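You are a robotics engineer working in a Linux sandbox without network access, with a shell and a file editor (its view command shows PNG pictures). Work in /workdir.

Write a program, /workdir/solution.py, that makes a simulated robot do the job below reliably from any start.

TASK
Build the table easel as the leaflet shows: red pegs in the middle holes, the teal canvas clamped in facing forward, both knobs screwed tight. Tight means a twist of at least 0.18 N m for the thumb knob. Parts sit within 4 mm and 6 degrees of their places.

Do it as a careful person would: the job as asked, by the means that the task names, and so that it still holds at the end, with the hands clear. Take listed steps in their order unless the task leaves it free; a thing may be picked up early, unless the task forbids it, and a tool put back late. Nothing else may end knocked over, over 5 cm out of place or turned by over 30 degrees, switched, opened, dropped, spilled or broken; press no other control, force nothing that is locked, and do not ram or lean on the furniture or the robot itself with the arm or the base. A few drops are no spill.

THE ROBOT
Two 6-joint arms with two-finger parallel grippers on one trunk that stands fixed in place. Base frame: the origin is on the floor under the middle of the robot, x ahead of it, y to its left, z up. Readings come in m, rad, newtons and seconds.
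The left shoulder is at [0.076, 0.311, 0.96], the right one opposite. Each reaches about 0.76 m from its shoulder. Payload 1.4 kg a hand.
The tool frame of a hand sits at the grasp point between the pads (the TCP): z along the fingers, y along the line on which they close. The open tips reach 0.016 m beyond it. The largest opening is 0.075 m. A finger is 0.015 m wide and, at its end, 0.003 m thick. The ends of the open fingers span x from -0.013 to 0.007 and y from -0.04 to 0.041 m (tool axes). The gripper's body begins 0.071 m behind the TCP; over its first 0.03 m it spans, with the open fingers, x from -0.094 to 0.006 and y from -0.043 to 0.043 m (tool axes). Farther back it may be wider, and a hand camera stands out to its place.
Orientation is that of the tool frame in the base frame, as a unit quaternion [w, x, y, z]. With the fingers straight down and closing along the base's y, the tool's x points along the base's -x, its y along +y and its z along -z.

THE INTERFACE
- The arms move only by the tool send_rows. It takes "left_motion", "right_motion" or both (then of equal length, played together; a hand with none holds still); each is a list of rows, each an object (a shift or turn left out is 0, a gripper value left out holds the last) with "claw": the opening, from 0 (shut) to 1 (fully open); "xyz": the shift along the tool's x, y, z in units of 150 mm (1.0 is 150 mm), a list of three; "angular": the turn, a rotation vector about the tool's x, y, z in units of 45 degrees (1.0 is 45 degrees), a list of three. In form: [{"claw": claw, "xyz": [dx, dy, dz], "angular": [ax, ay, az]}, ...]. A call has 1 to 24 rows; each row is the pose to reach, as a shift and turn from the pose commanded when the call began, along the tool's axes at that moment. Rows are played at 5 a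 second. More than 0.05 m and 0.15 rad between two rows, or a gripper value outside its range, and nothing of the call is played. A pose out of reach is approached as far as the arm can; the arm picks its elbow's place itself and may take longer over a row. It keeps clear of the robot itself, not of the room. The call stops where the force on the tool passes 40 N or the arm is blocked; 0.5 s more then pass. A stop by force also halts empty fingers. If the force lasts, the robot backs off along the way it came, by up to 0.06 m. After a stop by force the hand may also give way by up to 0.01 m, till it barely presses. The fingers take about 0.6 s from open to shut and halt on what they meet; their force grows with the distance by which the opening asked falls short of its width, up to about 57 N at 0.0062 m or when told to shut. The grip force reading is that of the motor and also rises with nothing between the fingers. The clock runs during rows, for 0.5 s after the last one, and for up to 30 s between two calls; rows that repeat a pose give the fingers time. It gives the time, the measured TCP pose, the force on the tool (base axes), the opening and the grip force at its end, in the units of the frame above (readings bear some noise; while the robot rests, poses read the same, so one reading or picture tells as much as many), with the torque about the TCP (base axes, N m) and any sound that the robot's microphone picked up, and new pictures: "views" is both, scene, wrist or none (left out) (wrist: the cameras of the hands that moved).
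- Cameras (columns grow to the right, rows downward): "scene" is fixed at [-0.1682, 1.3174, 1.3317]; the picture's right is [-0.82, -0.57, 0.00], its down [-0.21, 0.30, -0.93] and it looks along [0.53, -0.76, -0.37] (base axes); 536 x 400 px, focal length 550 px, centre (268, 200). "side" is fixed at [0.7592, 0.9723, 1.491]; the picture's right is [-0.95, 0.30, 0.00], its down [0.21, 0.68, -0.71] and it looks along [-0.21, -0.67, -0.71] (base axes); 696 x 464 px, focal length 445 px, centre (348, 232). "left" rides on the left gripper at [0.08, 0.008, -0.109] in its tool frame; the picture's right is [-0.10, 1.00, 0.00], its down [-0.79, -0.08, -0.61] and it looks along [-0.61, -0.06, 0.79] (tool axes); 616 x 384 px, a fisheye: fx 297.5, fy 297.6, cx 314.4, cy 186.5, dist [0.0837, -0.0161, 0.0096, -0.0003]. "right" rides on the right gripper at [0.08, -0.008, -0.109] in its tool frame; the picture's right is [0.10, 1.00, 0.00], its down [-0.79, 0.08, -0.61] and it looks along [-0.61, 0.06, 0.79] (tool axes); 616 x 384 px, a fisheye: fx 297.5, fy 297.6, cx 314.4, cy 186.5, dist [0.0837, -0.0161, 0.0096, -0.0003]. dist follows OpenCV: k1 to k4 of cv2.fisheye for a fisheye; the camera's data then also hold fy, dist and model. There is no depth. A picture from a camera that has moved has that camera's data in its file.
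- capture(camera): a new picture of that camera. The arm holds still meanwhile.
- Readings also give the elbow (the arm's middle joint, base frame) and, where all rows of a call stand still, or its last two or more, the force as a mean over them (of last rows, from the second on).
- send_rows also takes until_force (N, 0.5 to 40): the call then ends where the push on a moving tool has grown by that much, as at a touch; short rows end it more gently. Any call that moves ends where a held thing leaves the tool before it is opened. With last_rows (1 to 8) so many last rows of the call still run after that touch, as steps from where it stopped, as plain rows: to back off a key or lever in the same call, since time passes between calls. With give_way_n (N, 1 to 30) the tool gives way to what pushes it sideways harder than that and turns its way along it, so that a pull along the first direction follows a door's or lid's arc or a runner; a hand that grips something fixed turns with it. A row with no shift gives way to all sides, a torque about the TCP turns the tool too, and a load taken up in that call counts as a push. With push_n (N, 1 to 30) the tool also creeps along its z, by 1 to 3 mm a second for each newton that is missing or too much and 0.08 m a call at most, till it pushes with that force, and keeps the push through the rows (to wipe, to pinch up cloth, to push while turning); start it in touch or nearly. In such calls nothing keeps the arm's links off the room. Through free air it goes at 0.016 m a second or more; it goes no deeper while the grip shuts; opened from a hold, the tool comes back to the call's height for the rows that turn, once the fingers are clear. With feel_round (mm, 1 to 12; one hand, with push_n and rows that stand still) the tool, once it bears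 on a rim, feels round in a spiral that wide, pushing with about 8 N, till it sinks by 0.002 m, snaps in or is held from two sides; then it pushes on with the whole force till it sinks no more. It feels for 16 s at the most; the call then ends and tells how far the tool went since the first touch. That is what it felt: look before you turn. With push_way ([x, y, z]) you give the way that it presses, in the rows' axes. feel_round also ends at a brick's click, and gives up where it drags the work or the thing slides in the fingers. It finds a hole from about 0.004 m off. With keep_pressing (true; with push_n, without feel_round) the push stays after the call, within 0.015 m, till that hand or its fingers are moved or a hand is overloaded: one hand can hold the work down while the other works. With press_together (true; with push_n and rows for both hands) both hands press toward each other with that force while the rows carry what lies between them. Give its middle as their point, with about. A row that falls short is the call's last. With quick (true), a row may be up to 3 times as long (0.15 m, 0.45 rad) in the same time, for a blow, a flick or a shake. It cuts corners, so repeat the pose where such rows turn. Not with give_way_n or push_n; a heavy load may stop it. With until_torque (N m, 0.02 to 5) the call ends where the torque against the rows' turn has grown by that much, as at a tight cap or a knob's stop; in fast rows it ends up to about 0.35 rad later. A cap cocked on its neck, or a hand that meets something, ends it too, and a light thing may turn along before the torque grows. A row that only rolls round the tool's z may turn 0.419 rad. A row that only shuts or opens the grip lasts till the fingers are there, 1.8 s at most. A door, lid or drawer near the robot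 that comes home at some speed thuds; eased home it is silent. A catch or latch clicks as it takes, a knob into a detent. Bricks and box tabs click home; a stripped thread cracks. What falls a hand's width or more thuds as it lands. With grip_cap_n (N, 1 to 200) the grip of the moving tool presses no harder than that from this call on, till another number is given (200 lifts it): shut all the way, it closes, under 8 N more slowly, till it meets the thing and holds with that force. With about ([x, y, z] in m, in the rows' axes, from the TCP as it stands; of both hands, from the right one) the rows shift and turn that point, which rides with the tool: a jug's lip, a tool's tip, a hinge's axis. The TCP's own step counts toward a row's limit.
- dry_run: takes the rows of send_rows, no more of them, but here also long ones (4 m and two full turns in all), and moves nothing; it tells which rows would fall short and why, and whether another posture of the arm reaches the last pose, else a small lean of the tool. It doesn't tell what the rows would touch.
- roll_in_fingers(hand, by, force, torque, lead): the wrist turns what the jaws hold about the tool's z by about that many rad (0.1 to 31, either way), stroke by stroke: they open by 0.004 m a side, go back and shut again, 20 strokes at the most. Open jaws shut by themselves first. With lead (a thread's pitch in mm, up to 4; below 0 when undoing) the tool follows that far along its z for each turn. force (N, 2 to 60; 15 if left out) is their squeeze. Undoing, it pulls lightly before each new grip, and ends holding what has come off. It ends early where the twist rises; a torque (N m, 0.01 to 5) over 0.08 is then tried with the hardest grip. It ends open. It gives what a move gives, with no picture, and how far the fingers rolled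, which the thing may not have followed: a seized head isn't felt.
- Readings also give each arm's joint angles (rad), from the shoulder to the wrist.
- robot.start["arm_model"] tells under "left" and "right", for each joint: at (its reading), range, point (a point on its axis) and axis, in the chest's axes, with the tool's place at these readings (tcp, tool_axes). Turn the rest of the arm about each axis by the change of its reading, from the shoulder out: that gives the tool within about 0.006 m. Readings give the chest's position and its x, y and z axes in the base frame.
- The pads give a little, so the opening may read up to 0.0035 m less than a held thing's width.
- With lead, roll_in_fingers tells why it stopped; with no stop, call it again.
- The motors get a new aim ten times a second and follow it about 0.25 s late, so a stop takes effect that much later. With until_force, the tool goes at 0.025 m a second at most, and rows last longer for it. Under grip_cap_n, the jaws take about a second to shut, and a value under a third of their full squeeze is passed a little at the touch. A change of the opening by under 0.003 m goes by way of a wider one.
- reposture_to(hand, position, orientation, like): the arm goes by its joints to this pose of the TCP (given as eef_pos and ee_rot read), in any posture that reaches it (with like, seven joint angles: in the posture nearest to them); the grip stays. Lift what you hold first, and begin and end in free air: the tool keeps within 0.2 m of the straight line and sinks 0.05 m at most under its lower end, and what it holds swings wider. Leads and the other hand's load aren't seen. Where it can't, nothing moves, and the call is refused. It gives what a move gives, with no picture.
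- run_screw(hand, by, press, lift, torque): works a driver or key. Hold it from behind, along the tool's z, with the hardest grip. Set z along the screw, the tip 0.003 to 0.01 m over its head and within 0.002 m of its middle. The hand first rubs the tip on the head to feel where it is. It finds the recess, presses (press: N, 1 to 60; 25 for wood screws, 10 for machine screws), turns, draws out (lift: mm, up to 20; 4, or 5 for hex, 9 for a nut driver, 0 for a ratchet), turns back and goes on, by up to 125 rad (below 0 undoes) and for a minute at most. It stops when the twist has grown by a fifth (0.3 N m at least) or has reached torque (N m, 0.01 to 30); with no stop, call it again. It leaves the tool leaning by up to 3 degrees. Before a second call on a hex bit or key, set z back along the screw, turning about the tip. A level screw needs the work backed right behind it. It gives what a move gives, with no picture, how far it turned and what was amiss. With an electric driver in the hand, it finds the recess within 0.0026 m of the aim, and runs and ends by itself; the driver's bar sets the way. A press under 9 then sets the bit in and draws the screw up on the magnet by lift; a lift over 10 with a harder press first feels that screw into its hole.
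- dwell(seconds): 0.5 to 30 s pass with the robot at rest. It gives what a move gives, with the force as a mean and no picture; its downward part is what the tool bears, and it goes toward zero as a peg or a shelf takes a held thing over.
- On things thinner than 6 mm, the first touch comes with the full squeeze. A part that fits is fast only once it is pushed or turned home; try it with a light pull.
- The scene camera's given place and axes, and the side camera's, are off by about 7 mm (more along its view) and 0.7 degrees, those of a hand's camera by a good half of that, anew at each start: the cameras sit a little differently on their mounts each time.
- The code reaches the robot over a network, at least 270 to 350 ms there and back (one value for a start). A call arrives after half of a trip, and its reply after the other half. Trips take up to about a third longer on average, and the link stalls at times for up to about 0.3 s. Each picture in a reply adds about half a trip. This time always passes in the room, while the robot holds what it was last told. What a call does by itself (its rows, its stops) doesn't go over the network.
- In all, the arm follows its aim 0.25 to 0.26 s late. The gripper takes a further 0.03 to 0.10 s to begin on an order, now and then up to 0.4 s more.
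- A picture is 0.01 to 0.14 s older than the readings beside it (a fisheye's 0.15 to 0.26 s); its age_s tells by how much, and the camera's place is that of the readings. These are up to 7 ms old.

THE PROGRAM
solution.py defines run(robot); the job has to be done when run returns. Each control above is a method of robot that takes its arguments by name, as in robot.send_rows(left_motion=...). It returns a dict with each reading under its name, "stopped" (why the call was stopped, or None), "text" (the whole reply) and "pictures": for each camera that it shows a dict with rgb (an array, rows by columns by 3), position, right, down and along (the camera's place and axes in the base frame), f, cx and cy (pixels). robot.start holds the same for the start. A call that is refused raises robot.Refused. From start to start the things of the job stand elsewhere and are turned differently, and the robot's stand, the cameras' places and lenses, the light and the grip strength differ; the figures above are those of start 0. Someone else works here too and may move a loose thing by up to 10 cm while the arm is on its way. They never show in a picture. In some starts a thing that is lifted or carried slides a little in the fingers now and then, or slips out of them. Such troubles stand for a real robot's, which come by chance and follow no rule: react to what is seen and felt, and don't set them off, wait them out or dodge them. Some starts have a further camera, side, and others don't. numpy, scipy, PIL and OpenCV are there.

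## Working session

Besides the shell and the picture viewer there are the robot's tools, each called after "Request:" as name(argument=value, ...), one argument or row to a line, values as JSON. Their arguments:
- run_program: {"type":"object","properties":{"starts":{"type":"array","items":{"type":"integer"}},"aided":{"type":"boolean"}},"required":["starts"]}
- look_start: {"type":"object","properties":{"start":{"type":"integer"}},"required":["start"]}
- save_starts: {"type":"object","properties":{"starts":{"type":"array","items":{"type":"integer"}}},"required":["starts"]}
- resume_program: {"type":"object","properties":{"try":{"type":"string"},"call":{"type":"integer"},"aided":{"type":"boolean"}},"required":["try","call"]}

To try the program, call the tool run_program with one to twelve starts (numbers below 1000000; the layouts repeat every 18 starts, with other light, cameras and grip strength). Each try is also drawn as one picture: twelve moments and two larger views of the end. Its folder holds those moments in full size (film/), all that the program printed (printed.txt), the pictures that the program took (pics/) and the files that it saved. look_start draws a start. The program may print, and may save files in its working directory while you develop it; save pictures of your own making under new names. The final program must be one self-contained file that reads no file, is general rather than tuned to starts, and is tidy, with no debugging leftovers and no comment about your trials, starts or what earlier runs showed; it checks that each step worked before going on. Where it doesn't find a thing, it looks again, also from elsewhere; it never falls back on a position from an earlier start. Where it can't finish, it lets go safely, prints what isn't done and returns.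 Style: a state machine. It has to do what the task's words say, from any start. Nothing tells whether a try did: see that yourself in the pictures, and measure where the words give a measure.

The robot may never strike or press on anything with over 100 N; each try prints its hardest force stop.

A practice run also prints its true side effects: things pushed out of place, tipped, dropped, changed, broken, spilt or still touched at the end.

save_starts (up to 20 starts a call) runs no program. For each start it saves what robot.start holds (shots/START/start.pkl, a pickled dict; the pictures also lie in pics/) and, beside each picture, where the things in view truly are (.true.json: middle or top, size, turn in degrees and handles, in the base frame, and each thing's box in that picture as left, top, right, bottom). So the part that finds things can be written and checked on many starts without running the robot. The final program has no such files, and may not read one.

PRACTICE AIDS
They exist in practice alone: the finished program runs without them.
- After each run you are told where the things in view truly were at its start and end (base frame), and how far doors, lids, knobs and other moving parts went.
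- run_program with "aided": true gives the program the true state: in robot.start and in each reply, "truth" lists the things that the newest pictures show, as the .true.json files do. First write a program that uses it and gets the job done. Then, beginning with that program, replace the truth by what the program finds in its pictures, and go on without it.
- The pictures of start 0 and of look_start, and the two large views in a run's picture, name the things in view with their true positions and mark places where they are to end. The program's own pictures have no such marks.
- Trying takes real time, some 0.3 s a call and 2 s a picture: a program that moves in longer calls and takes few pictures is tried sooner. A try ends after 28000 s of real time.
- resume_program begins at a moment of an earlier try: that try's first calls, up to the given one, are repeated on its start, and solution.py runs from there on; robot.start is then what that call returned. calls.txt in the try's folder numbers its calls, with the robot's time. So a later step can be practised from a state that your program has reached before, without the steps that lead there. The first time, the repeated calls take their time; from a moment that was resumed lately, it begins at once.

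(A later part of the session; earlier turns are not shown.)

```bash
cd /workdir; cat src/n_job.py
```

```text
from m_pushing import *

# ---------------------------------------------------------------- the job, as a state machine

MOST_TROUBLES, MOST_STEPS, MOST_PUSHES = 9, 40, 12
SHIFT_ALLOWED, PEG_IN, PEG_FULLY_IN = 0.0028, 0.0021, 0.0013
TURN_ALLOWED = {"upright": rad(4), "ledge": rad(6), "canvas": rad(3.5), "clamp": rad(4), "rail": rad(4)}


def fitting_of(hands, body, place):
    manner = Pressing if place.covered else {"canvas": Leaning, "knob": Screwing}.get(place.kind, Fitting)
    return manner(hands, body, place)


class State(enum.Enum):
    """Each state is the method of Job with its name, and returns the next state."""
    SURVEY = "find all things on the table"
    CHOOSE = "decide what is to be done next"
    SEARCH = "look for a thing that is not where it was"
    SWEEP = "push a part to where a hand can take it"
    ARRANGE = "slide the easel to where the hands can work on it"
    CLEAR = "move a part out of the way"
    FETCH = "pick up the next part"
    PUT_DOWN = "put a held part back on the table"
    FIT = "put the held part into its place"
    CHECK = "see whether the part is home, and push it home if not"
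    TIGHTEN = "screw a knob tight"
    TIDY = "push a block back to where it stood"
    INSPECT = "look the finished easel over"
    RECOVER = "get the hands free after a trouble"
    LEAVE = "let go, take the hands away and report"
    DONE = "done"


class Job:
    def __init__(self, robot):
        self.robot, self.hands = robot, Hands(robot)
        self.belief, self.planner, self.arms = self.hands.belief, self.hands.planner, self.hands.arms
        self.steps = leaflet_steps()
        self.places = sum(self.steps, [])
        self.place, self.hold, self.fitting, self.obstacle = self.places[0], None, None, None
        self.shunned, self.keep_out, self.goal, self.arranged = [], [], None, False
        self.views = []
        self.count = collections.Counter()

    def run(self):
        state = State.SURVEY
        while state is not State.DONE:
            self.count["steps", self.place] += 1
            self.note(state)  #D
            try:
                state = getattr(self, state.name.lower())()
            except Exception as trouble:
                print(f"Trouble while trying to {state.value}: {trouble}")
                self.explain(trouble)  #D
                self.count["troubles", self.place] += 1
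                state = State.LEAVE if self.worn_out() else State.RECOVER

    def worn_out(self):
        return (self.count["troubles", self.place] > MOST_TROUBLES
                or self.count["steps", self.place] > MOST_STEPS * (1 + (self.place is self.places[0])))

    # ---- what is known

    def held(self):
        return next((body for body in self.belief.bodies if isinstance(body.parent, Arm)), None)

    def lost(self):
        return [body for body in self.belief.bodies
                if body.missed >= LOST and body.kind != "leaflet" and body is not self.held()]

    def loose(self, kind):
        return [body for body in self.belief.all(kind) if body.parent is None]

    def loose_parts(self, without):
        return [body for body in self.planner.movable(without) if body.kind != "foot"]

    def open_places(self):
        """The places of the leaflet's current step that are still to be done."""
        return next(filter(None, ([place for place in step if not place.done] for step in self.steps)), [])

    def is_home(self, place):
        offset, angle = misplacement(place.body, place)
        print("  misplacement", place.kind, offset * 1e3, "%.1f" % np.degrees(angle))  #D
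        away = norm(np.maximum(offset, (-1, -1, 0))) - 0.0004 if place.kind == "canvas" else offset[2]
        return (away < self.shift_allowed(place) and angle < TURN_ALLOWED.get(place.kind, rad(12))
                and not is_astray(place.body, place))

    def shift_allowed(self, place):
        """A peg that stands out a little works its way farther out as the easel is worked on."""
        if place.kind != "peg" or self.count["reseated", place] > 4:
            return SHIFT_ALLOWED
        built = all(other.body for other in self.places)
        return PEG_IN if built or self.count["reseated", place] > 1 else PEG_FULLY_IN

    def given_up(self, place):
        return self.count["reseated", place] >= (8 if place.covered else 4)

    def work_on(self, body):
        self.fitting = fitting_of(self.hands, body, self.place)
        return self.fitting

    def gone_by_then(self, body):
        """What will be out of the way, or can be moved away, when the body's turn comes."""
        later = body.kind in ("clamp", "rail", "knob", "cup")
        return self.planner.movable(body) + self.belief.all("canvas") * later

    def out_of_reach(self):
        """The parts that no hand can pick up where they lie; for those being pushed, at ease."""
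        kinds = ("canvas", "peg", "ledge", "clamp", "rail", "knob", "cup") if self.loose("upright") else [self.place.kind]
        return [body for kind in kinds for body in self.loose(kind)
                if best_worth(self.planner.all_picks(body, self.gone_by_then(body)))
                < (0.6 if 0 < self.count["pushes", body] < 8 else 0.35)]

    def strayed_blocks(self):
        return [block for block in self.belief.bodies if "block" in block.kind
                and homeness(block, block.pose) < 0 and not self.belief.riders(block)]

    # ---- looking

    def first_views(self):
        hands, views = self.hands, []
        if hands.reply is self.robot.start:
            views = [View(self.arms, hand, self.robot.start["pictures"][hand]) for hand in HANDS]
        for view in views:
            self.belief.seat_camera(view)
        for arm in list(self.arms.values())[::-1]:
            hands.park(hands.other(arm))
            for posture in SURVEY[arm.hand]:
                hands.travel(arm, rad(posture))
                views.append(hands.picture(arm))
        return views

    def survey(self):
        hands, belief = self.hands, self.belief
        views = self.views = self.views or self.first_views()
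        belief.bodies = []
        for _ in range(3):
            missing = take_stock(belief, views)
            hands.read(hands.reply)
            if not set(missing) - {"leaflet", "peg block"}:
                for body in belief.bodies:
                    body.home = body.pose
                self.count["surveyed"] += 1
                self.views = []
                return State.CHOOSE
            suspects = hints(belief, views, missing)
            hands.read(hands.reply)
            views += hands.cover(suspects, 2)
            views += hands.cover(table_points(belief, WHOLE_TABLE), 3, views)
        raise Trouble("not found: " + ", ".join(missing))

    def search(self):
        hands, belief = self.hands, self.belief
        body = max(self.lost(), key=lambda b: (b.kind == "foot", b.shape.radius))
        place = next((p for p in self.places if p.body is body), None)
        near = norm(body.middle - self.seat(self.place)[:3, 3]) < 0.25
        if not place and not self.place.body and body.kind == self.place.kind and near:
            place = self.place
        views = []
        if place:
            arm = min(self.arms.values(), key=lambda a: norm(body.middle - arm_base(a.hand)))
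            views = hands.views_of(arm, [belief.foot, body], self.seat(place)[:3, 3])
        x, y, _ = body.middle
        for region in ((x - 0.15, x + 0.15, y - 0.15, y + 0.15), WHOLE_TABLE):
            views += hands.cover(table_points(belief, region), 3 if region is not WHOLE_TABLE else 8, views)
            margin = body.shape.radius * vec(-1, 1, -1, 1)
            found = find_again(belief, views, body, region + margin, place)
            hands.read(hands.reply)
            if found:
                break
        print("  search", body.kind, found, body.middle * 1e3, "on easel" * (body.parent is belief.foot), tr(hands.robot.last, body.kind))  #D
        body.missed = self.count["swept", self.place] = 0
        if place:
            place.body, place.done = body if body.parent is belief.foot else None, place.done and body.parent is belief.foot
        if not found and body.kind == self.place.kind:
            raise Trouble(f"the {body.kind} is nowhere to be seen")
        return State.CHOOSE

    # ---- deciding

    def seat(self, place):
        return self.belief.foot.pose @ place.local

    def choose(self):
        if not self.count["surveyed"]:
            return State.SURVEY
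        if self.worn_out():
            return State.LEAVE
        if self.lost():
            return State.SEARCH
        for place in self.places:
            if place.kind == "canvas" and place.done and not self.is_home(place) and not self.given_up(place):
                place.done = False
        places = self.open_places()
        if places and self.place not in places:
            self.place, self.shunned = places[0], []
        unswept = places and not self.place.body and not self.count["swept", self.place]
        if self.held() and not (unswept and self.held().kind == "upright"):
            return State.PUT_DOWN
        if unswept:
            return State.SWEEP
        if places and self.place.body:
            return State.TIGHTEN if self.place.kind == "knob" else State.CHECK
        if self.strayed_blocks() and self.count["tidied"] < 8:
            return State.TIDY
        return State.FETCH if places else State.INSPECT

    # ---- getting parts and easel within reach

    def sweep(self):
        stick, far = self.held(), self.out_of_reach()
        print("  far", [(b.kind, b.middle * 1e3) for b in far])  #D
        held = [[Pusher(stick.parent, self.hands.as_held(stick).grasp)]] if stick else []
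        sticks = [[Pusher(arm, grasp) for grasp in STICK_GRASPS] for arm in self.arms.values() if self.loose("upright")]
        fingers = [[Pusher(arm)] for arm in self.arms.values()]
        for sets, lenient in itertools.product((held, sticks, fingers), (False, True)):
            tasks = itertools.product(sets, [body for body in far if self.count["pushes", body] < MOST_PUSHES])
            for pushers, body in sorted(tasks, key=lambda task: self.awkwardness(task[0][0].arm, task[1])):
                pushes = self.freeing_push(body, pushers, lenient)
                uses = [Hold(push.arm, push.pusher.grasp, np.eye(4), max(push.worth, 0) + 0.4)
                        for push in sorted(pushes, key=lambda push: -push.worth) if push.pusher.grasp]
                if not pushes:
                    continue
                if sets is held or sets is fingers and not stick:
                    pushes[0].make(self.hands)
                elif stick:
                    self.put_away(stick, uses)
                elif not self.take(self.loose("upright"), uses, STICK_GRASPS):
                    continue
                self.count["pushes", body] += 1
                return State.CHOOSE
        self.count["swept", self.place] += 1
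        return State.CHOOSE

    def awkwardness(self, arm, body):
        """How far the arm has to reach to push the body; the arm on the uprights' side gets a start."""
        stick = min((norm(b.middle - arm_base(arm.hand)) for b in self.loose("upright")), default=0.0)
        nearest = min(norm(body.middle - arm_base(hand)) for hand in HANDS)
        return norm(body.middle - arm_base(arm.hand)) - nearest + 0.04 * stick

    def freeing_push(self, body, pushers, lenient):
        """A push toward where the body can be picked up; if lenient, once other parts are gone."""
        belief = self.belief
        pushed = belief.all("canvas block")[0] if body.kind == "canvas" else body
        offset = inv(pushed.pose) @ body.pose
        gone = [b for b in self.gone_by_then(body) if lenient or b.kind in ("canvas", "upright", "ledge")]
        obstacles = belief.placed([body, pushed, *gone, *self.arms.values()])
        if pushed is body and not lenient:
            obstacles += [(block.shape, block.pose @ turn(EZ, s * SKEWS[-1]))
                          for block in belief.all("canvas block") for s in BOTH]

        def worth_at(poses):
            worth = pick_worth(body.kind, poses @ offset, obstacles, 0.01 if pushed is body else 0.004)
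            return worth if pushed is body else np.where(worth > 0, 2 + worth + 2 * homeness(pushed, poses), -1)

        return next_push(belief, pushed, pushers, worth_at, 6 if lenient else 3)

    def take(self, bodies, uses, more=()):
        """Pick one of the bodies up with one of these holds, or else put it where that can be
        done. Tells whether either was possible."""
        planner = self.planner
        picks = {body: self.good_picks(body) + (planner.picks(body, body.pose, choices=more) if more else [])
                 for body in bodies}
        options = [(*pair, None, body) for body in bodies for pair in planner.pairs(picks[body], uses)[:1]]
        if max((option[0] for option in options), default=0) < 0.8:
            for body in bodies:
                stop = picks[body] and not self.direct(body.kind) and planner.stopover(body, picks[body], uses)
                if stop:
                    options.append((stop[0] - 0.2 - 0.3 * self.count["stops", body], *stop[1:], body))
        if not options:
            return False
        worth, hold, spot, body = max(options, key=lambda option: option[0])
        print("  take", body.kind, "%.2f" % worth, hold.arm.hand, (GRASPS[body.kind] + list(more)).index(hold.grasp), "skew %.0f" % np.degrees(hold.skew), "" if spot is None else spot[:3, 3] * 1e3)  #D
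        self.pick(body, hold)
        if spot is not None:
            self.count["stops", body] += 1
            self.hands.set_down(body, spot)
        return True

    def good_picks(self, body, ignored=()):
        """The ways to pick the body up; of the canvas, at first only the gentlest."""
        picks = self.planner.all_picks(body, ignored)
        if body.kind == "canvas":
            best = best_worth(self.planner.all_picks(body, self.planner.movable(body)))
            picks = [pick for pick in picks if pick.worth > best - 0.15 - 0.15 * self.count["troubles", self.place]]
        return picks

    def direct(self, kind):
        """Whether such a part should go to the easel without being set down on the way. The canvas
        should, as it could topple; each dead end calls for the other way."""
        return (self.count["dead ends", kind] + (kind == "canvas")) % 2 == 1

    def pick(self, body, hold):
        self.hold = body, hold.arm, hold.grasp
        self.hands.pick(body, hold)

    def put_away(self, body, uses):
        held = [self.hands.as_held(body)]
        stop = (uses and self.planner.stopover(body, held, uses)
                or self.planner.stopover(body, held, self.planner.any_hold(body.kind) + held))
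        if not stop:
            raise Trouble(f"there is no spot on the table for the {body.kind}")
        self.hands.set_down(body, stop[2])

    def put_down(self):
        body = self.held()
        self.put_away(body, self.planner.fittings(body, self.place) if body.kind == self.place.kind else [])
        return State.CHOOSE

    def fetch(self):
        planner, bodies = self.planner, self.loose(self.place.kind)
        if not any(self.good_picks(body, planner.movable(body)) for body in bodies):
            self.count["swept", self.place] = 0
            for body in bodies:
                self.count["pushes", body] //= 2
            raise Trouble(f"no hand reaches the {self.place.kind}")
        options = {place: planner.fittings(bodies[0], place) for place in self.open_places() if not place.body}
        if best_worth(options[self.place]) < 0.35 < max(map(best_worth, options.values())):
            self.place = max(options, key=lambda place: best_worth(options[place]))
        uses, arranged, self.arranged = options[self.place], self.arranged, False
        print("  fetch", self.place.kind, "%.2f" % best_worth(uses), arranged)  #D
        if not arranged and self.prospect(lenient=True) < 0:
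            return State.ARRANGE
        if best_worth(uses) > 0.2 and self.take(bodies, uses):
            return State.FIT if self.held() else State.CHOOSE
        return self.unblock(bodies)

    def unblock(self, bodies):
        """Find what keeps the hands from picking up or from fitting a part, and have it moved."""
        planner, options = self.planner, []
        for body in bodies:
            picks = self.good_picks(body, planner.movable(body))
            uses = planner.fittings(body, self.place, ignored=self.loose_parts(body))
            paths = pick_path(body.pose), fit_path(self.place, self.seat(self.place))
            ways = [(worth, pick, next(use for use in uses if (use.arm, use.grasp) == (pick.arm, pick.grasp)))
                    for worth, pick in planner.pairs(picks, uses)[:8]]
            if not self.direct(body.kind):
                ways += [(min(pick.worth, use.worth) - 0.2, pick, use) for pick in picks[:4] for use in uses[:2]]
            for worth, *holds in ways:
                blockers = [b for hold, path in zip(holds, paths) for b in planner.blockers(body, hold, path)
                            if b.kind != "foot" or path is paths[0]]
                if blockers:
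                    zones = [swept_by(hold, path) for hold, path in zip(holds, paths)]
                    options.append((worth - 0.3 * len(blockers), blockers, zones))
        if not options:
            self.count["dead ends", self.place.kind] += 1
            raise Trouble(f"no hand can bring the {self.place.kind} to its place")
        _, blockers, zones = max(options, key=lambda option: option[0])
        self.obstacle, self.goal = min(blockers, key=lambda b: (b.kind != "foot", b.middle[0])), None
        if self.obstacle.kind == "foot":
            self.keep_out = zones[0]
            return self.stand_elsewhere()
        self.keep_out = zones[0] + zones[1]
        return State.CLEAR

    def stand_elsewhere(self):
        self.shunned.append(self.belief.foot.pose)
        return State.ARRANGE

    def clear(self):
        body, planner = self.obstacle, self.planner
        picks = planner.all_picks(body)
        stop = picks and planner.stopover(body, picks, planner.any_hold(body.kind), self.keep_out)
        print("  clear", body.kind, stop and stop[2][:3, 3] * 1e3)  #D
        if not stop:
            self.shunned += [self.goal] if self.goal is not None else []
            raise Trouble(f"the {body.kind} is in the way and cannot be moved")
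        self.pick(body, stop[1])
        self.hands.set_down(body, stop[2])
        return State.CHOOSE

    def prospect(self, lenient):
        """Above 0 if the current place can be worked on with the easel standing as it does;
        if lenient, once the loose parts are moved out of the way."""
        planner, place = self.planner, self.place
        body = place.body or self.loose(place.kind)[0]
        if place.kind == "knob":
            stroke = Screwing(self.hands, body, place).best_stroke()
            if place.body or stroke.length < 1.6 * SHORTEST_STROKE:
                return stroke.length - 1.6 * SHORTEST_STROKE
        ignored = self.loose_parts(body) * lenient
        if place.body:
            return best_worth(fitting_of(self.hands, body, place).holds_in_place(ignored)) - 0.2
        uses = planner.fittings(body, place, ignored=ignored)
        if best_worth(uses) < 0.35:
            return best_worth(uses) - 0.35
        picks = [pick for body in self.loose(place.kind) for pick in self.good_picks(body, self.loose_parts(body))]
        if self.direct(place.kind):
            return max([worth for worth, _ in planner.pairs(picks, uses)] + [0]) - 0.35
        return best_worth(picks) - 0.25

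    def reach(self, place, body):
        """How the stand of the easel suits this place, and the picking up of this body for it."""
        earlier = self.places[:self.places.index(place)]
        tools = fitting_tools(place, [p for p in self.places if p is not place and (p.body or p in earlier)])
        tools, zones = {arm: tools for arm in self.arms.values()}, {}
        picks = self.good_picks(body, self.planner.movable(body)) if body else []
        for arm in tools if picks else []:
            if self.direct(place.kind):
                mine = [pick for pick in picks if pick.arm is arm and any(pick.grasp is t[0] for t in tools[arm])]
                tools[arm] = [tool for tool in tools[arm] if any(pick.grasp is tool[0] for pick in mine)]
                zones[arm] = mine and swept_by(mine[0], pick_path(body.pose))
            elif norm((body.middle - arm_base(picks[0].arm.hand))[:2]) > 0.58:
                zones[arm] = swept_by(picks[0], pick_path(body.pose))
        return Reach(tools, zones)

    def best_way(self, stands):
        """The way to a stand that suits the current place, if possible with nothing to move aside."""
        foot, options = self.belief.foot, []
        todo = [self.place] + [place for place in self.places if not place.done and place is not self.place]
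        now, loose = foot.local, {kind: iter(sorted(self.loose(kind), key=lambda b: b.middle[0])) for kind in GRASPS}
        reaches = [self.reach(place, None if place.body else next(loose[place.kind], None)) for place in todo]
        keep_out, self.keep_out = self.keep_out * (self.obstacle is foot), []
        for way in itertools.islice(stands.ways(reaches, self.shunned, keep_out), 12):
            foot.local = way[-1]
            try:
                merit = sum(self.prospect(lenient) > 0 for lenient in (True, False))
            finally:
                foot.local = now
            print("   way", len(way), way[-1][:2, 3] * 1e3, "%.0f" % np.degrees(yaw_of(way[-1])), merit, [b.kind for b in stands.in_the_way(way)])  #D
            if merit or len(way) > 1:
                options.append((merit - 0.15 * len(options), way))
                if merit == 2:
                    break
        if not options:
            self.count["dead ends", self.place.kind] += 1
            raise Trouble("the easel cannot be slid to a better stand")
        return max(options, key=lambda option: option[0])[1]

    def arrange(self):
        foot, planner = self.belief.foot, self.planner
        stands = Stands(planner, foot)
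        way = self.best_way(stands)
        self.goal, blockers = way[-1], stands.in_the_way(way)
        swept = [(shape, T @ local) for T in way[::2] + way[-1:] for shape, local in stands.easel]
        while len(way) > 1 and not blockers:
            found = sliding_hold(planner, foot, way)
            if not found:
                found = sliding_hold(planner, foot, way, planner.movable(foot))
                blockers = found and planner.blockers(foot, found[0], pick_path(foot.pose) + way[:found[1]])
                if not blockers:
                    self.shunned.append(way[-1])
                    raise Trouble("no hand can slide the easel that way")
                swept += swept_by(found[0], way[:found[1]])
                break
            hold, count = found
            print("  slide", hold.arm.hand, GRASPS["foot"].index(hold.grasp), count, "of", len(way))  #D
            self.hold = foot, hold.arm, hold.grasp
            self.hands.slide(foot, hold, way[:count])
            distance, angle = apart(foot.pose, way[count - 1])
            if distance > 0.015 or angle > rad(10):
                return State.CHOOSE
            way = [foot.pose] + way[count:]
        if blockers:
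            self.obstacle, self.keep_out = min(blockers, key=lambda b: b.middle[0]), swept
            return State.CLEAR
        self.arranged = True
        return State.CHOOSE

    # ---- building

    def fit(self):
        self.work_on(self.held()).install()
        return State.CHOOSE

    def finish(self, place):
        """Count the place as done. Work on the knobs and on the cups shakes the pegs, so these
        are checked again after each of the two steps."""
        place.done, place.body.missed = True, 0
        if place.kind in ("knob", "cup") and all(p.done for p in self.places if p.kind == place.kind):
            for peg in (p for p in self.places if p.kind == "peg" and p.body):
                peg.done, peg.covered, peg.body.missed = False, True, 1
                self.count["reseated", peg] = self.count["steps", peg] = 0

    def check(self):
        place, earlier = self.place, self.places[self.places.index(self.place) - 1]
        fitting = self.work_on(place.body)
        if place.body.missed or not self.is_home(place):
            fitting.look_over()
        if place.body.missed and not self.count["searched", place]:
            self.count["searched", place] += 1
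            place.body.missed = LOST
        elif self.is_home(place) or self.given_up(place):
            self.finish(place)
            if place.kind == "upright":
                self.belief.learn_seated(place.body, fitting.depth())
        elif place.kind != "clamp" or self.is_home(earlier) or self.given_up(earlier):
            self.count["reseated", place] += 1
            try:
                fitting.reseat()
            except Unsuited:
                if self.prospect(lenient=False) < 0:
                    return self.stand_elsewhere()
                raise
        return State.CHOOSE

    def tighten(self):
        try:
            self.work_on(self.place.body).tighten()
        except Unsuited:
            return self.stand_elsewhere()
        self.finish(self.place)
        return State.CHOOSE

    def tidy(self):
        block = self.strayed_blocks()[0]
        self.count["tidied"] += 1
        for arm in sorted(self.arms.values(), key=lambda a: norm(block.middle - arm_base(a.hand))):
            for push in next_push(self.belief, block, [Pusher(arm)], lambda poses: homeness(block, poses) - 0.1):
                push.make(self.hands)
                return State.CHOOSE
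        return State.CHOOSE

    def inspect(self):
        belief = self.belief
        for arm in self.arms.values():
            self.hands.park(self.hands.other(arm))
            self.hands.views_of(arm, [belief.foot, belief.all("canvas")[0]], belief.all("canvas")[0].middle, 1)
        amiss = [place for place in self.places if not self.is_home(place) or place.body.missed >= LOST]
        self.count["inspections"] += 1
        if amiss and self.count["inspections"] < 3:
            for place in amiss:
                place.done = False
            return State.CHOOSE
        return State.LEAVE

    # ---- when something has gone wrong, and at the end

    def recover(self):
        hands, belief, body, fitting = self.hands, self.belief, self.held(), self.fitting
        if self.hold:
            self.planner.failed[self.hold] += 1
        self.hold = self.fitting = None
        if body and body.parent.opening < 0.004:
            belief.put(body, None, laid_flat(body, body.pose), ON_TABLE)
            body.missed = LOST
        elif body and fitting and fitting.body is body and fitting.entered:
            fitting.release()
        elif body and fitting and fitting.body is body and fitting.at_entry():
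            fitting.back_out(fitting.place.entry + HOVER)
        for arm in self.arms.values():
            if hands.room(arm).gaps(arm.q)[0] < 0.012:
                if not belief.held(arm):
                    hands.jaws_to(arm, opening_for(arm.opening, 0.005))
                hands.withdraw(arm)
        if fitting and fitting.body is self.held():
            self.count["retries", body] += 1
            if self.count["retries", body] % (4 if body.kind == "canvas" else 2):
                return State.FIT
        return State.CHOOSE

    def leave(self):
        for step in (self.recover, lambda: self.held() and self.put_down(),
                     *(functools.partial(self.hands.park, arm) for arm in self.arms.values())):
            try:
                step()
            except Exception as trouble:
                print(f"Trouble while leaving: {trouble}")
        undone = [place.kind for place in self.places if not place.done or not self.is_home(place)]
        undone += [f"{block.kind} back in its place" for block in self.strayed_blocks()]
        print("Not done: " + ", ".join(undone) if undone else "The easel is built.")
        return State.DONE


def run(robot):
    Job(robot).run()
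```

```bash
cd /workdir; cat src/k_fitting.py
```

```text
from j_hands import *

# ---------------------------------------------------------------- fitting a part into its place

GAP = 0.006
RINGS = (0.0015, 0.0025, 0.0035, 0.0045, 0.002, 0.003)

# How far past its entry a part has to get to be surely in, and the force that takes it in.
ENTERING = {"upright": (0.008, 2.0), "peg": (0.008, 1.2), "ledge": (0.036, 0.4), "clamp": (0.036, 0.4),
            "rail": (0.007, 0.8), "knob": (0.002, 0.6), "cup": (0.006, 0.6)}


def misplacement(body, place):
    """How far a part on the easel is from its place: its middle's shift along the place's axes,
    and its angle."""
    E = inv(place.local) @ body.local
    E = E @ nearest_spin(body.kind, inv(E))
    return apply(E, body.shape.middle) - body.shape.middle, norm(rotvec(E))


def is_astray(body, place):
    return body.kind == "peg" and norm(misplacement(body, place)[0][:2]) > 0.012


def nearest_spin(kind, T):
    """Of the turns that leave a part the same, the one nearest to T."""
    if kind in ROUND:
        return turn(EZ, np.arctan2(T[1, 0] - T[0, 1], T[0, 0] + T[1, 1]))
    return min(SPINS[kind], key=lambda spin: norm(rotvec(inv(spin) @ T)))


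class Fitting:
    """A part on its way into its place. Its depth is how far it still has to go."""

    def __init__(self, hands, body, place):
        self.hands, self.belief, self.body, self.place = hands, hands.belief, body, place
        self.foot, self.arm, self.watcher = hands.belief.foot, None, None
        self.spin, self.beside, self.entered, self.clear = np.eye(4), np.zeros(3), False, place.entry + GAP
        self.uprights = sorted((b for b in self.belief.all("upright") if b.parent is self.foot and b is not body),
                               key=lambda b: abs(b.local[0, 3] - place.local[0, 3]))

    def axis_at(self, depth):
        """The place's frame at this depth, following the ledge or the uprights as they truly stand."""
        T = self.foot.pose @ off(self.place.local, depth)
        if self.body.kind == "cup":
            return self.belief.all("ledge")[0].pose @ shift(np.sign(self.place.local[0, 3]) * CUP_X, -0.001, depth)
        if self.body.kind in THREADED + ("peg", "knob"):
            errors = []
            for upright in self.uprights[:1 + (self.body.kind in THREADED)]:
                ideal = self.foot.pose @ BAR @ shift(np.sign(upright.local[0, 3]) * POST_X, 0, -MORTISE_DEPTH)
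                level = min(apply(inv(ideal), T[:3, 3])[2], STUD_END) * EZ
                errors.append(apply(upright.pose, level) - apply(ideal, level))
            T = moved(T, np.mean(errors, axis=0))
        return T

    def part_at(self, depth):
        return self.axis_at(depth) @ self.spin

    def tool_at(self, depth):
        return moved(self.part_at(depth), self.axes() @ self.beside) @ inv(self.body.local)

    def axes(self):
        return (self.foot.pose @ self.place.local)[:3, :3]

    def depth(self):
        return (inv(self.axis_at(0)) @ self.body.pose)[2, 3]

    def tips(self):
        """The points of the part that meet the easel first."""
        if self.body.kind in THREADED:
            return [apply(inv(self.place.local @ self.spin) @ BAR, (s * POST_X, 0, 0)) * vec(1, 1, 0) for s in BOTH]
        return [vec(0, 0, -0.02 * (self.body.kind == "peg"))]

    def misses(self):
        """How far those points are beside their way, along the place's axes."""
        tips = self.tips()
        return (apply(self.body.pose, tips) - apply(self.part_at(self.depth()), tips)) @ self.axes() * vec(1, 1, 0)

    def leeway(self):
        return np.clip(self.misses().mean(0), -0.004, 0.004)

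    def push(self, force):
        return -force * self.axes()[:, 2], apply(self.body.local, np.mean(self.tips(), axis=0))

    def look(self):
        return [self.hands.look(arm, self.body) for arm in (self.arm, self.watcher) if arm]

    def recheck(self):
        """Look again after a touch. Once the part is in, the easel guides it better than the
        pictures do."""
        self.belief.loosen(self.foot, BUMPED)
        self.belief.loosen(self.body, IN_HAND * 0.7, self.arm.tool())
        self.look()
        if self.entered:
            self.beside = self.leeway()
        print("seen", delta(self.part_at(0), self.body.pose), tr(self.hands.robot.last, self.body.kind))  #D

    def get_watched(self, depth):
        other = self.hands.other(self.arm)
        mate = {"upright": [self.foot], "cup": self.belief.all("ledge")}.get(self.body.kind, self.uprights)[0]
        lines = [self.tool_at(d) for d in np.linspace(0, self.clear, 4)] if self.body.parent is self.arm else []
        self.watcher = None
        if self.hands.watch(other, apply(self.part_at(depth), self.tips()), [self.body, mate], lines):
            self.watcher = other
            self.hands.look(other, self.body)

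    def look_over(self):
        """Look at the part on the easel with each hand's camera."""
        self.belief.loosen(self.body, ON_EASEL, self.body.pose)
        for arm in self.hands.arms.values():
            self.hands.views_of(arm, [self.foot, self.body], self.body.middle, 1)

    def at_entry(self):
        return self.depth() < self.place.entry + HOVER and np.abs(self.misses()).max() < 0.015

    def choose_spin(self):
        holds = self.hands.planner.fittings(self.body, self.place, -0.0012, arms=[self.arm],
                                            choices=[self.hands.as_held(self.body).grasp])
        if not holds:
            raise Trouble(f"the {self.body.kind} cannot go into its place as it is held")
        self.spin = holds[0].spin

    def approach(self):
        self.arm = self.body.parent
        self.choose_spin()
        self.hands.go(self.arm, self.tool_at(self.place.entry + HOVER), speed=0.12)
        self.belief.loosen(self.body, IN_HAND / 2, self.arm.tool())
        self.hands.look(self.arm, self.body)
        self.get_watched(self.place.entry)

    def line_up(self):
        for _ in range(3):
            self.hands.hover(self.arm, self.tool_at(self.clear))
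            if max(fit.quality for fit in self.look()) < NO_FIT:
                raise Trouble(f"the {self.body.kind} does not sit in the fingers as it did")
            print("lined", delta(self.part_at(self.place.entry), self.body.pose), "bias", self.arm.bias * 1e3)  #D
            miss = np.linalg.norm(self.misses() - self.beside, axis=1).max()
            if miss < 0.0018 and abs(self.depth() - self.clear) < 0.003:
                return
        if miss > 0.0075:
            raise Trouble(f"the {self.body.kind} stays {miss * 1000:.0f} mm beside its way in")

    def circle(self, radius, force):
        """Rub the part lightly round its aim, so that it drops in where the hole truly is."""
        angles = np.arange(12) * 2 * np.pi / 10
        tool = self.tool_at(self.place.entry - 0.003)
        Q = self.arm.solve(np.array([moved(tool, self.axes() @ vec(np.cos(a), np.sin(a), 0) * radius)
                                     for a in angles]))[0]
        self.hands.play(self.arm, shaken(Q + give(self.arm, Q, *self.push(force)), np.full(len(Q), 1.4)))
        print(" ring %.1f" % (radius * 1e3), delta(self.part_at(0), self.body.pose))  #D

    def advance(self, goal, force, stride=0.005, patience=4):
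        """Work the part in to this depth in short pushes, so that the soft wrist cannot cant it;
        shake harder while it sticks. Tells whether it got there."""
        stalls, least = 0, stride
        while stalls < patience:
            before = self.depth()
            aim = max(before - stride, goal - 0.002)
            self.hands.glide(self.arm, self.tool_at(aim), 0.003, 1.4 + 0.4 * stalls, self.push(force))
            print(" adv %.1f" % (aim * 1e3), delta(self.part_at(0), self.body.pose))  #D
            if self.depth() < goal + 0.0005:
                return True
            stalls = stalls + 1 if before - self.depth() < 0.0012 else 0
            stride = min(stride * 1.6, 0.02) if self.depth() < aim + 0.002 else least
        return False

    def feel_way_in(self):
        """Come down on the entry and search round it. Tells whether the part went in."""
        entry, (bite, force) = self.place.entry, ENTERING[self.body.kind]
        self.hands.glide(self.arm, self.tool_at(entry - 0.003), 0.002, push=self.push(force / 2))
        print(" in", delta(self.part_at(0), self.body.pose))  #D
        for radius in (0,) + RINGS:
            if radius:
                self.circle(radius, force)
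            if self.depth() < entry - 0.002 or not radius:
                self.beside = self.leeway() * bool(radius)
                self.advance(entry - bite, force, 0.004, 2)
                if self.depth() < entry - min(0.75 * bite, 0.012):
                    self.recheck()
                    return self.depth() < entry - 0.7 * bite
                self.beside = np.zeros(3)
        return False

    def enter(self):
        for attempt in range(5):
            self.beside = np.zeros(3)
            if attempt % 2:
                self.get_watched(self.place.entry)
            self.line_up()
            if self.feel_way_in():
                self.entered, self.beside = True, self.leeway()
                print("  entered", self.body.kind, attempt, self.beside[:2] * 1e3)  #D
                return
            self.back_out(self.clear)
            self.belief.loosen(self.foot, BUMPED)
            self.belief.loosen(self.body, IN_HAND * 0.7, self.arm.tool())
        raise Trouble(f"the {self.body.kind} does not go into its place")

    def back_out(self, depth):
        """Draw the part straight back to this depth."""
        self.arm.aim, self.entered = self.arm.q, False
        way = max(depth - self.depth(), 0) * self.axes()[:, 2]
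        self.hands.glide(self.arm, moved(self.arm.tool(), way), 0.003)

    def push_home(self, harder=0.0):
        force = harder + (1.5 if self.body.kind in ("upright", "peg") else 0.2)
        if self.depth() > 0.05:
            self.advance(self.depth() - 0.03, force)
            self.recheck()
        for extra in (0.0, 1.0, 2.5):
            self.advance(self.place.drop - 0.001, force + extra, patience=3)
            self.recheck()
            if self.depth() < -0.0055:
                if self.place.body is None or self.body.kind == "peg":
                    self.back_out(self.clear)
                raise Trouble(f"the {self.body.kind} meets nothing at its place")
            if self.depth() < self.place.drop + 0.0015:
                return

    def resting(self):
        """Where the part will rest once it is let go, and the doubt about that."""
        depth = max(self.depth() - 0.7 * self.place.drop, 0.0)
        spin = nearest_spin(self.body.kind, inv(self.axis_at(0)) @ self.body.pose)
        sag = 0.05 if self.body.kind in THREADED else 0.015
        return self.axis_at(depth) @ spin, (0.0015, 0.0015, 0.0015 + min(depth, 0.005), sag, 0.015, 0.01)

    def release(self):
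        """Let go of the part on the easel, take the hand away and see where the part rests."""
        hands, body, belief = self.hands, self.body, self.belief
        T, doubt = self.resting()
        hands.let_go(body, self.foot, T, np.zeros(6))
        self.place.body, body.missed = body, 1
        hands.withdraw(self.arm, self.axes()[:, 2] if body.kind == "canvas" else EZ)
        belief.loosen(body, doubt, body.pose)
        belief.loosen(self.foot, BUMPED)
        self.look()
        print("released", delta(self.part_at(0), body.pose), tr(hands.robot.last, body.kind), tr(hands.robot.last, "foot"))  #D

    def install(self):
        """Bring the held part to its place, put it in and take the hand away."""
        self.approach()
        self.enter()
        self.push_home()
        self.release()

    def holds_from(self, way, choices=None, ignored=()):
        holds = self.hands.planner.holds_along(self.body, pick_path(self.body.pose, way), 0.0008, choices, ignored=ignored)
        for hold in holds:
            hold.way = way
        return holds

    def holds_in_place(self, ignored=()):
        """The ways, best first, to get at the part where it sits on the easel."""
        return self.holds_from(self.axes()[:, 2], ignored=ignored)

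    def best_hold(self):
        for hold in self.holds_in_place():
            return hold
        raise Unsuited(f"no hand can get at the {self.body.kind} to push it home")

    def regrip(self):
        hold = self.best_hold()
        self.arm, self.entered = hold.arm, True
        self.hands.grip(self.body, hold)
        self.spin = nearest_spin(self.body.kind, inv(self.axis_at(0)) @ self.body.pose)
        self.get_watched(self.depth())

    def reseat(self):
        """Take hold again of a part that is not quite home, and push it home; a peg in the
        wrong hole comes out first."""
        astray = is_astray(self.body, self.place)
        self.regrip()
        if astray:
            self.back_out(self.clear)
            self.enter()
        self.recheck()
        self.push_home(1.0)
        self.release()


class Pressing(Fitting):
    """Pushes a peg that has crept out under the ledge back in with the shut fingertips, and a
    little upward, so that the ledge's weight does not cant it."""

    def look_over(self):
        """Look under the ledge. The peg counts as out unless the pictures show that it is in."""
        peg, belief = self.body, self.belief
        belief.put(peg, self.foot, self.axis_at(-0.007) @ turn(EX, rad(4)) @ shift(0, 0, 0.011), np.zeros(6))
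        belief.loosen(peg, (0.0005, 0.0005, 0.004, 0.02, 0.02, 0), peg.pose)
        for arm in self.hands.arms.values():
            self.hands.views_of(arm, [self.uprights[0], peg], apply(peg.pose, (0, -0.003, 0.009)), 1)
        peg.missed = 0

    def holds_in_place(self, ignored=()):
        return self.hands.planner.fittings(self.body, self.place, ignored=ignored)

    def reseat(self):
        hands, hold = self.hands, self.best_hold()
        arm, tool = hold.arm, hold.T
        print("  poke", arm.hand, POKES.index(hold.grasp), "%.2f %.1f" % (hold.worth, hold.gap * 1e3), tr(hands.robot.last, "peg"))  #D
        hands.go(arm, self.axis_at(self.place.entry + HOVER) @ tool, speed=0.12, opening=0.0)
        for depth in (0.028, 0.022):
            hands.look(arm, self.foot)
            hands.hover(arm, self.axis_at(depth) @ tool)
        try:
            for depth, force in ((0.004, 0.0), (-POKE_GAP, 2.0), (-POKE_GAP - 0.003, 3.0)):
                push = self.axes() @ vec(0, 0.5, -1) * force, TIP_REACH * EZ
                hands.glide(arm, self.axis_at(depth) @ tool, 0.001, 1.5, push)
                print(" poked", delta(self.axis_at(-POKE_GAP) @ tool, arm.tool()), tr(hands.robot.last, "peg"), tr(hands.robot.last, "foot"))  #D
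        finally:
            self.belief.loosen(self.foot, 3 * BUMPED)
            hands.glide(arm, self.axis_at(self.place.entry + HOVER) @ tool, 0.003)
        hands.look(arm, self.foot)
        self.body.missed = 1


class Leaning(Fitting):
    """Stands the canvas on the ledge, midway between the lip and the uprights, and leans it back."""

    STANCE = shift(0, -0.0025, 0) @ turn(EX, -rad(1.5))

    def tips(self):
        return [vec(s * CANVAS_X, 0, 0) for s in BOTH]

    def depth(self):
        return apply(inv(self.axis_at(0)) @ self.body.pose, self.tips())[:, 2].max()

    def leeway(self):
        return np.zeros(3)

    def enter(self):
        """Lower the canvas. While it lands on the lip, its far end is turned more to the uprights;
        while it lands to one side, it is aimed more to the other."""
        side = np.sign(inv(self.body.local)[0, 3])
        near, landings = shift(side * CANVAS_X, 0, 0), 0
        for attempt in range(6):
            swing = turn(EZ, -side * rad(0.5 + 0.8 * landings))
            self.spin = shift(0, 0.001 * landings, 0) @ near @ swing @ inv(near) @ self.STANCE
            if not self.watcher or attempt == 3:
                self.get_watched(self.place.entry)
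            self.line_up()
            self.hands.glide(self.arm, self.tool_at(-0.0025), 0.002, push=self.push(0.3))
            if self.depth() > 0.001:
                self.advance(0.0, 0.5, 0.003, 2)
            self.recheck()
            aside = self.misses()[0, 0]
            if self.depth() < 0.002 and abs(aside) < 0.0013 + 0.0003 * attempt:
                self.entered = True
                return
            landings += self.depth() >= 0.002
            self.beside = np.clip(self.beside - 0.6 * aside * EX, -0.003, 0.003)
            self.back_out(self.clear)
        raise Trouble("the canvas does not come down behind the ledge's lip")

    def push_home(self, harder=0.0):
        """The canvas needs no push."""

    def resting(self):
        return self.body.pose, (0.001, 0.002, 0.001, 0.04, 0.01, 0.015)

    def holds_in_place(self, ignored=()):
        """The hand comes from the side, to a strip that stands out beside an upright."""
        aside, holds = misplacement(self.body, self.place)[0][0], []
        for side in BOTH:
            inset = min(aside * side, 0)
            choices = [Grasp(shift(-side * inset, 0, 0) @ g.T, g.width, g.cost - 40 * inset)
                       for g in GRASPS["canvas"] if g.T[0, 3] * side > 0]
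            holds += self.holds_from(side * self.body.pose[:3, 0], choices, ignored)
        return sorted(holds, key=lambda hold: -hold.worth)

    def reseat(self):
        """Take hold of the canvas again and stand it anew."""
        self.regrip()
        if self.belief.all("clamp")[0].parent is self.foot:
            self.clear = 0.003
        self.back_out(self.clear)
        self.enter()
        self.release()
```

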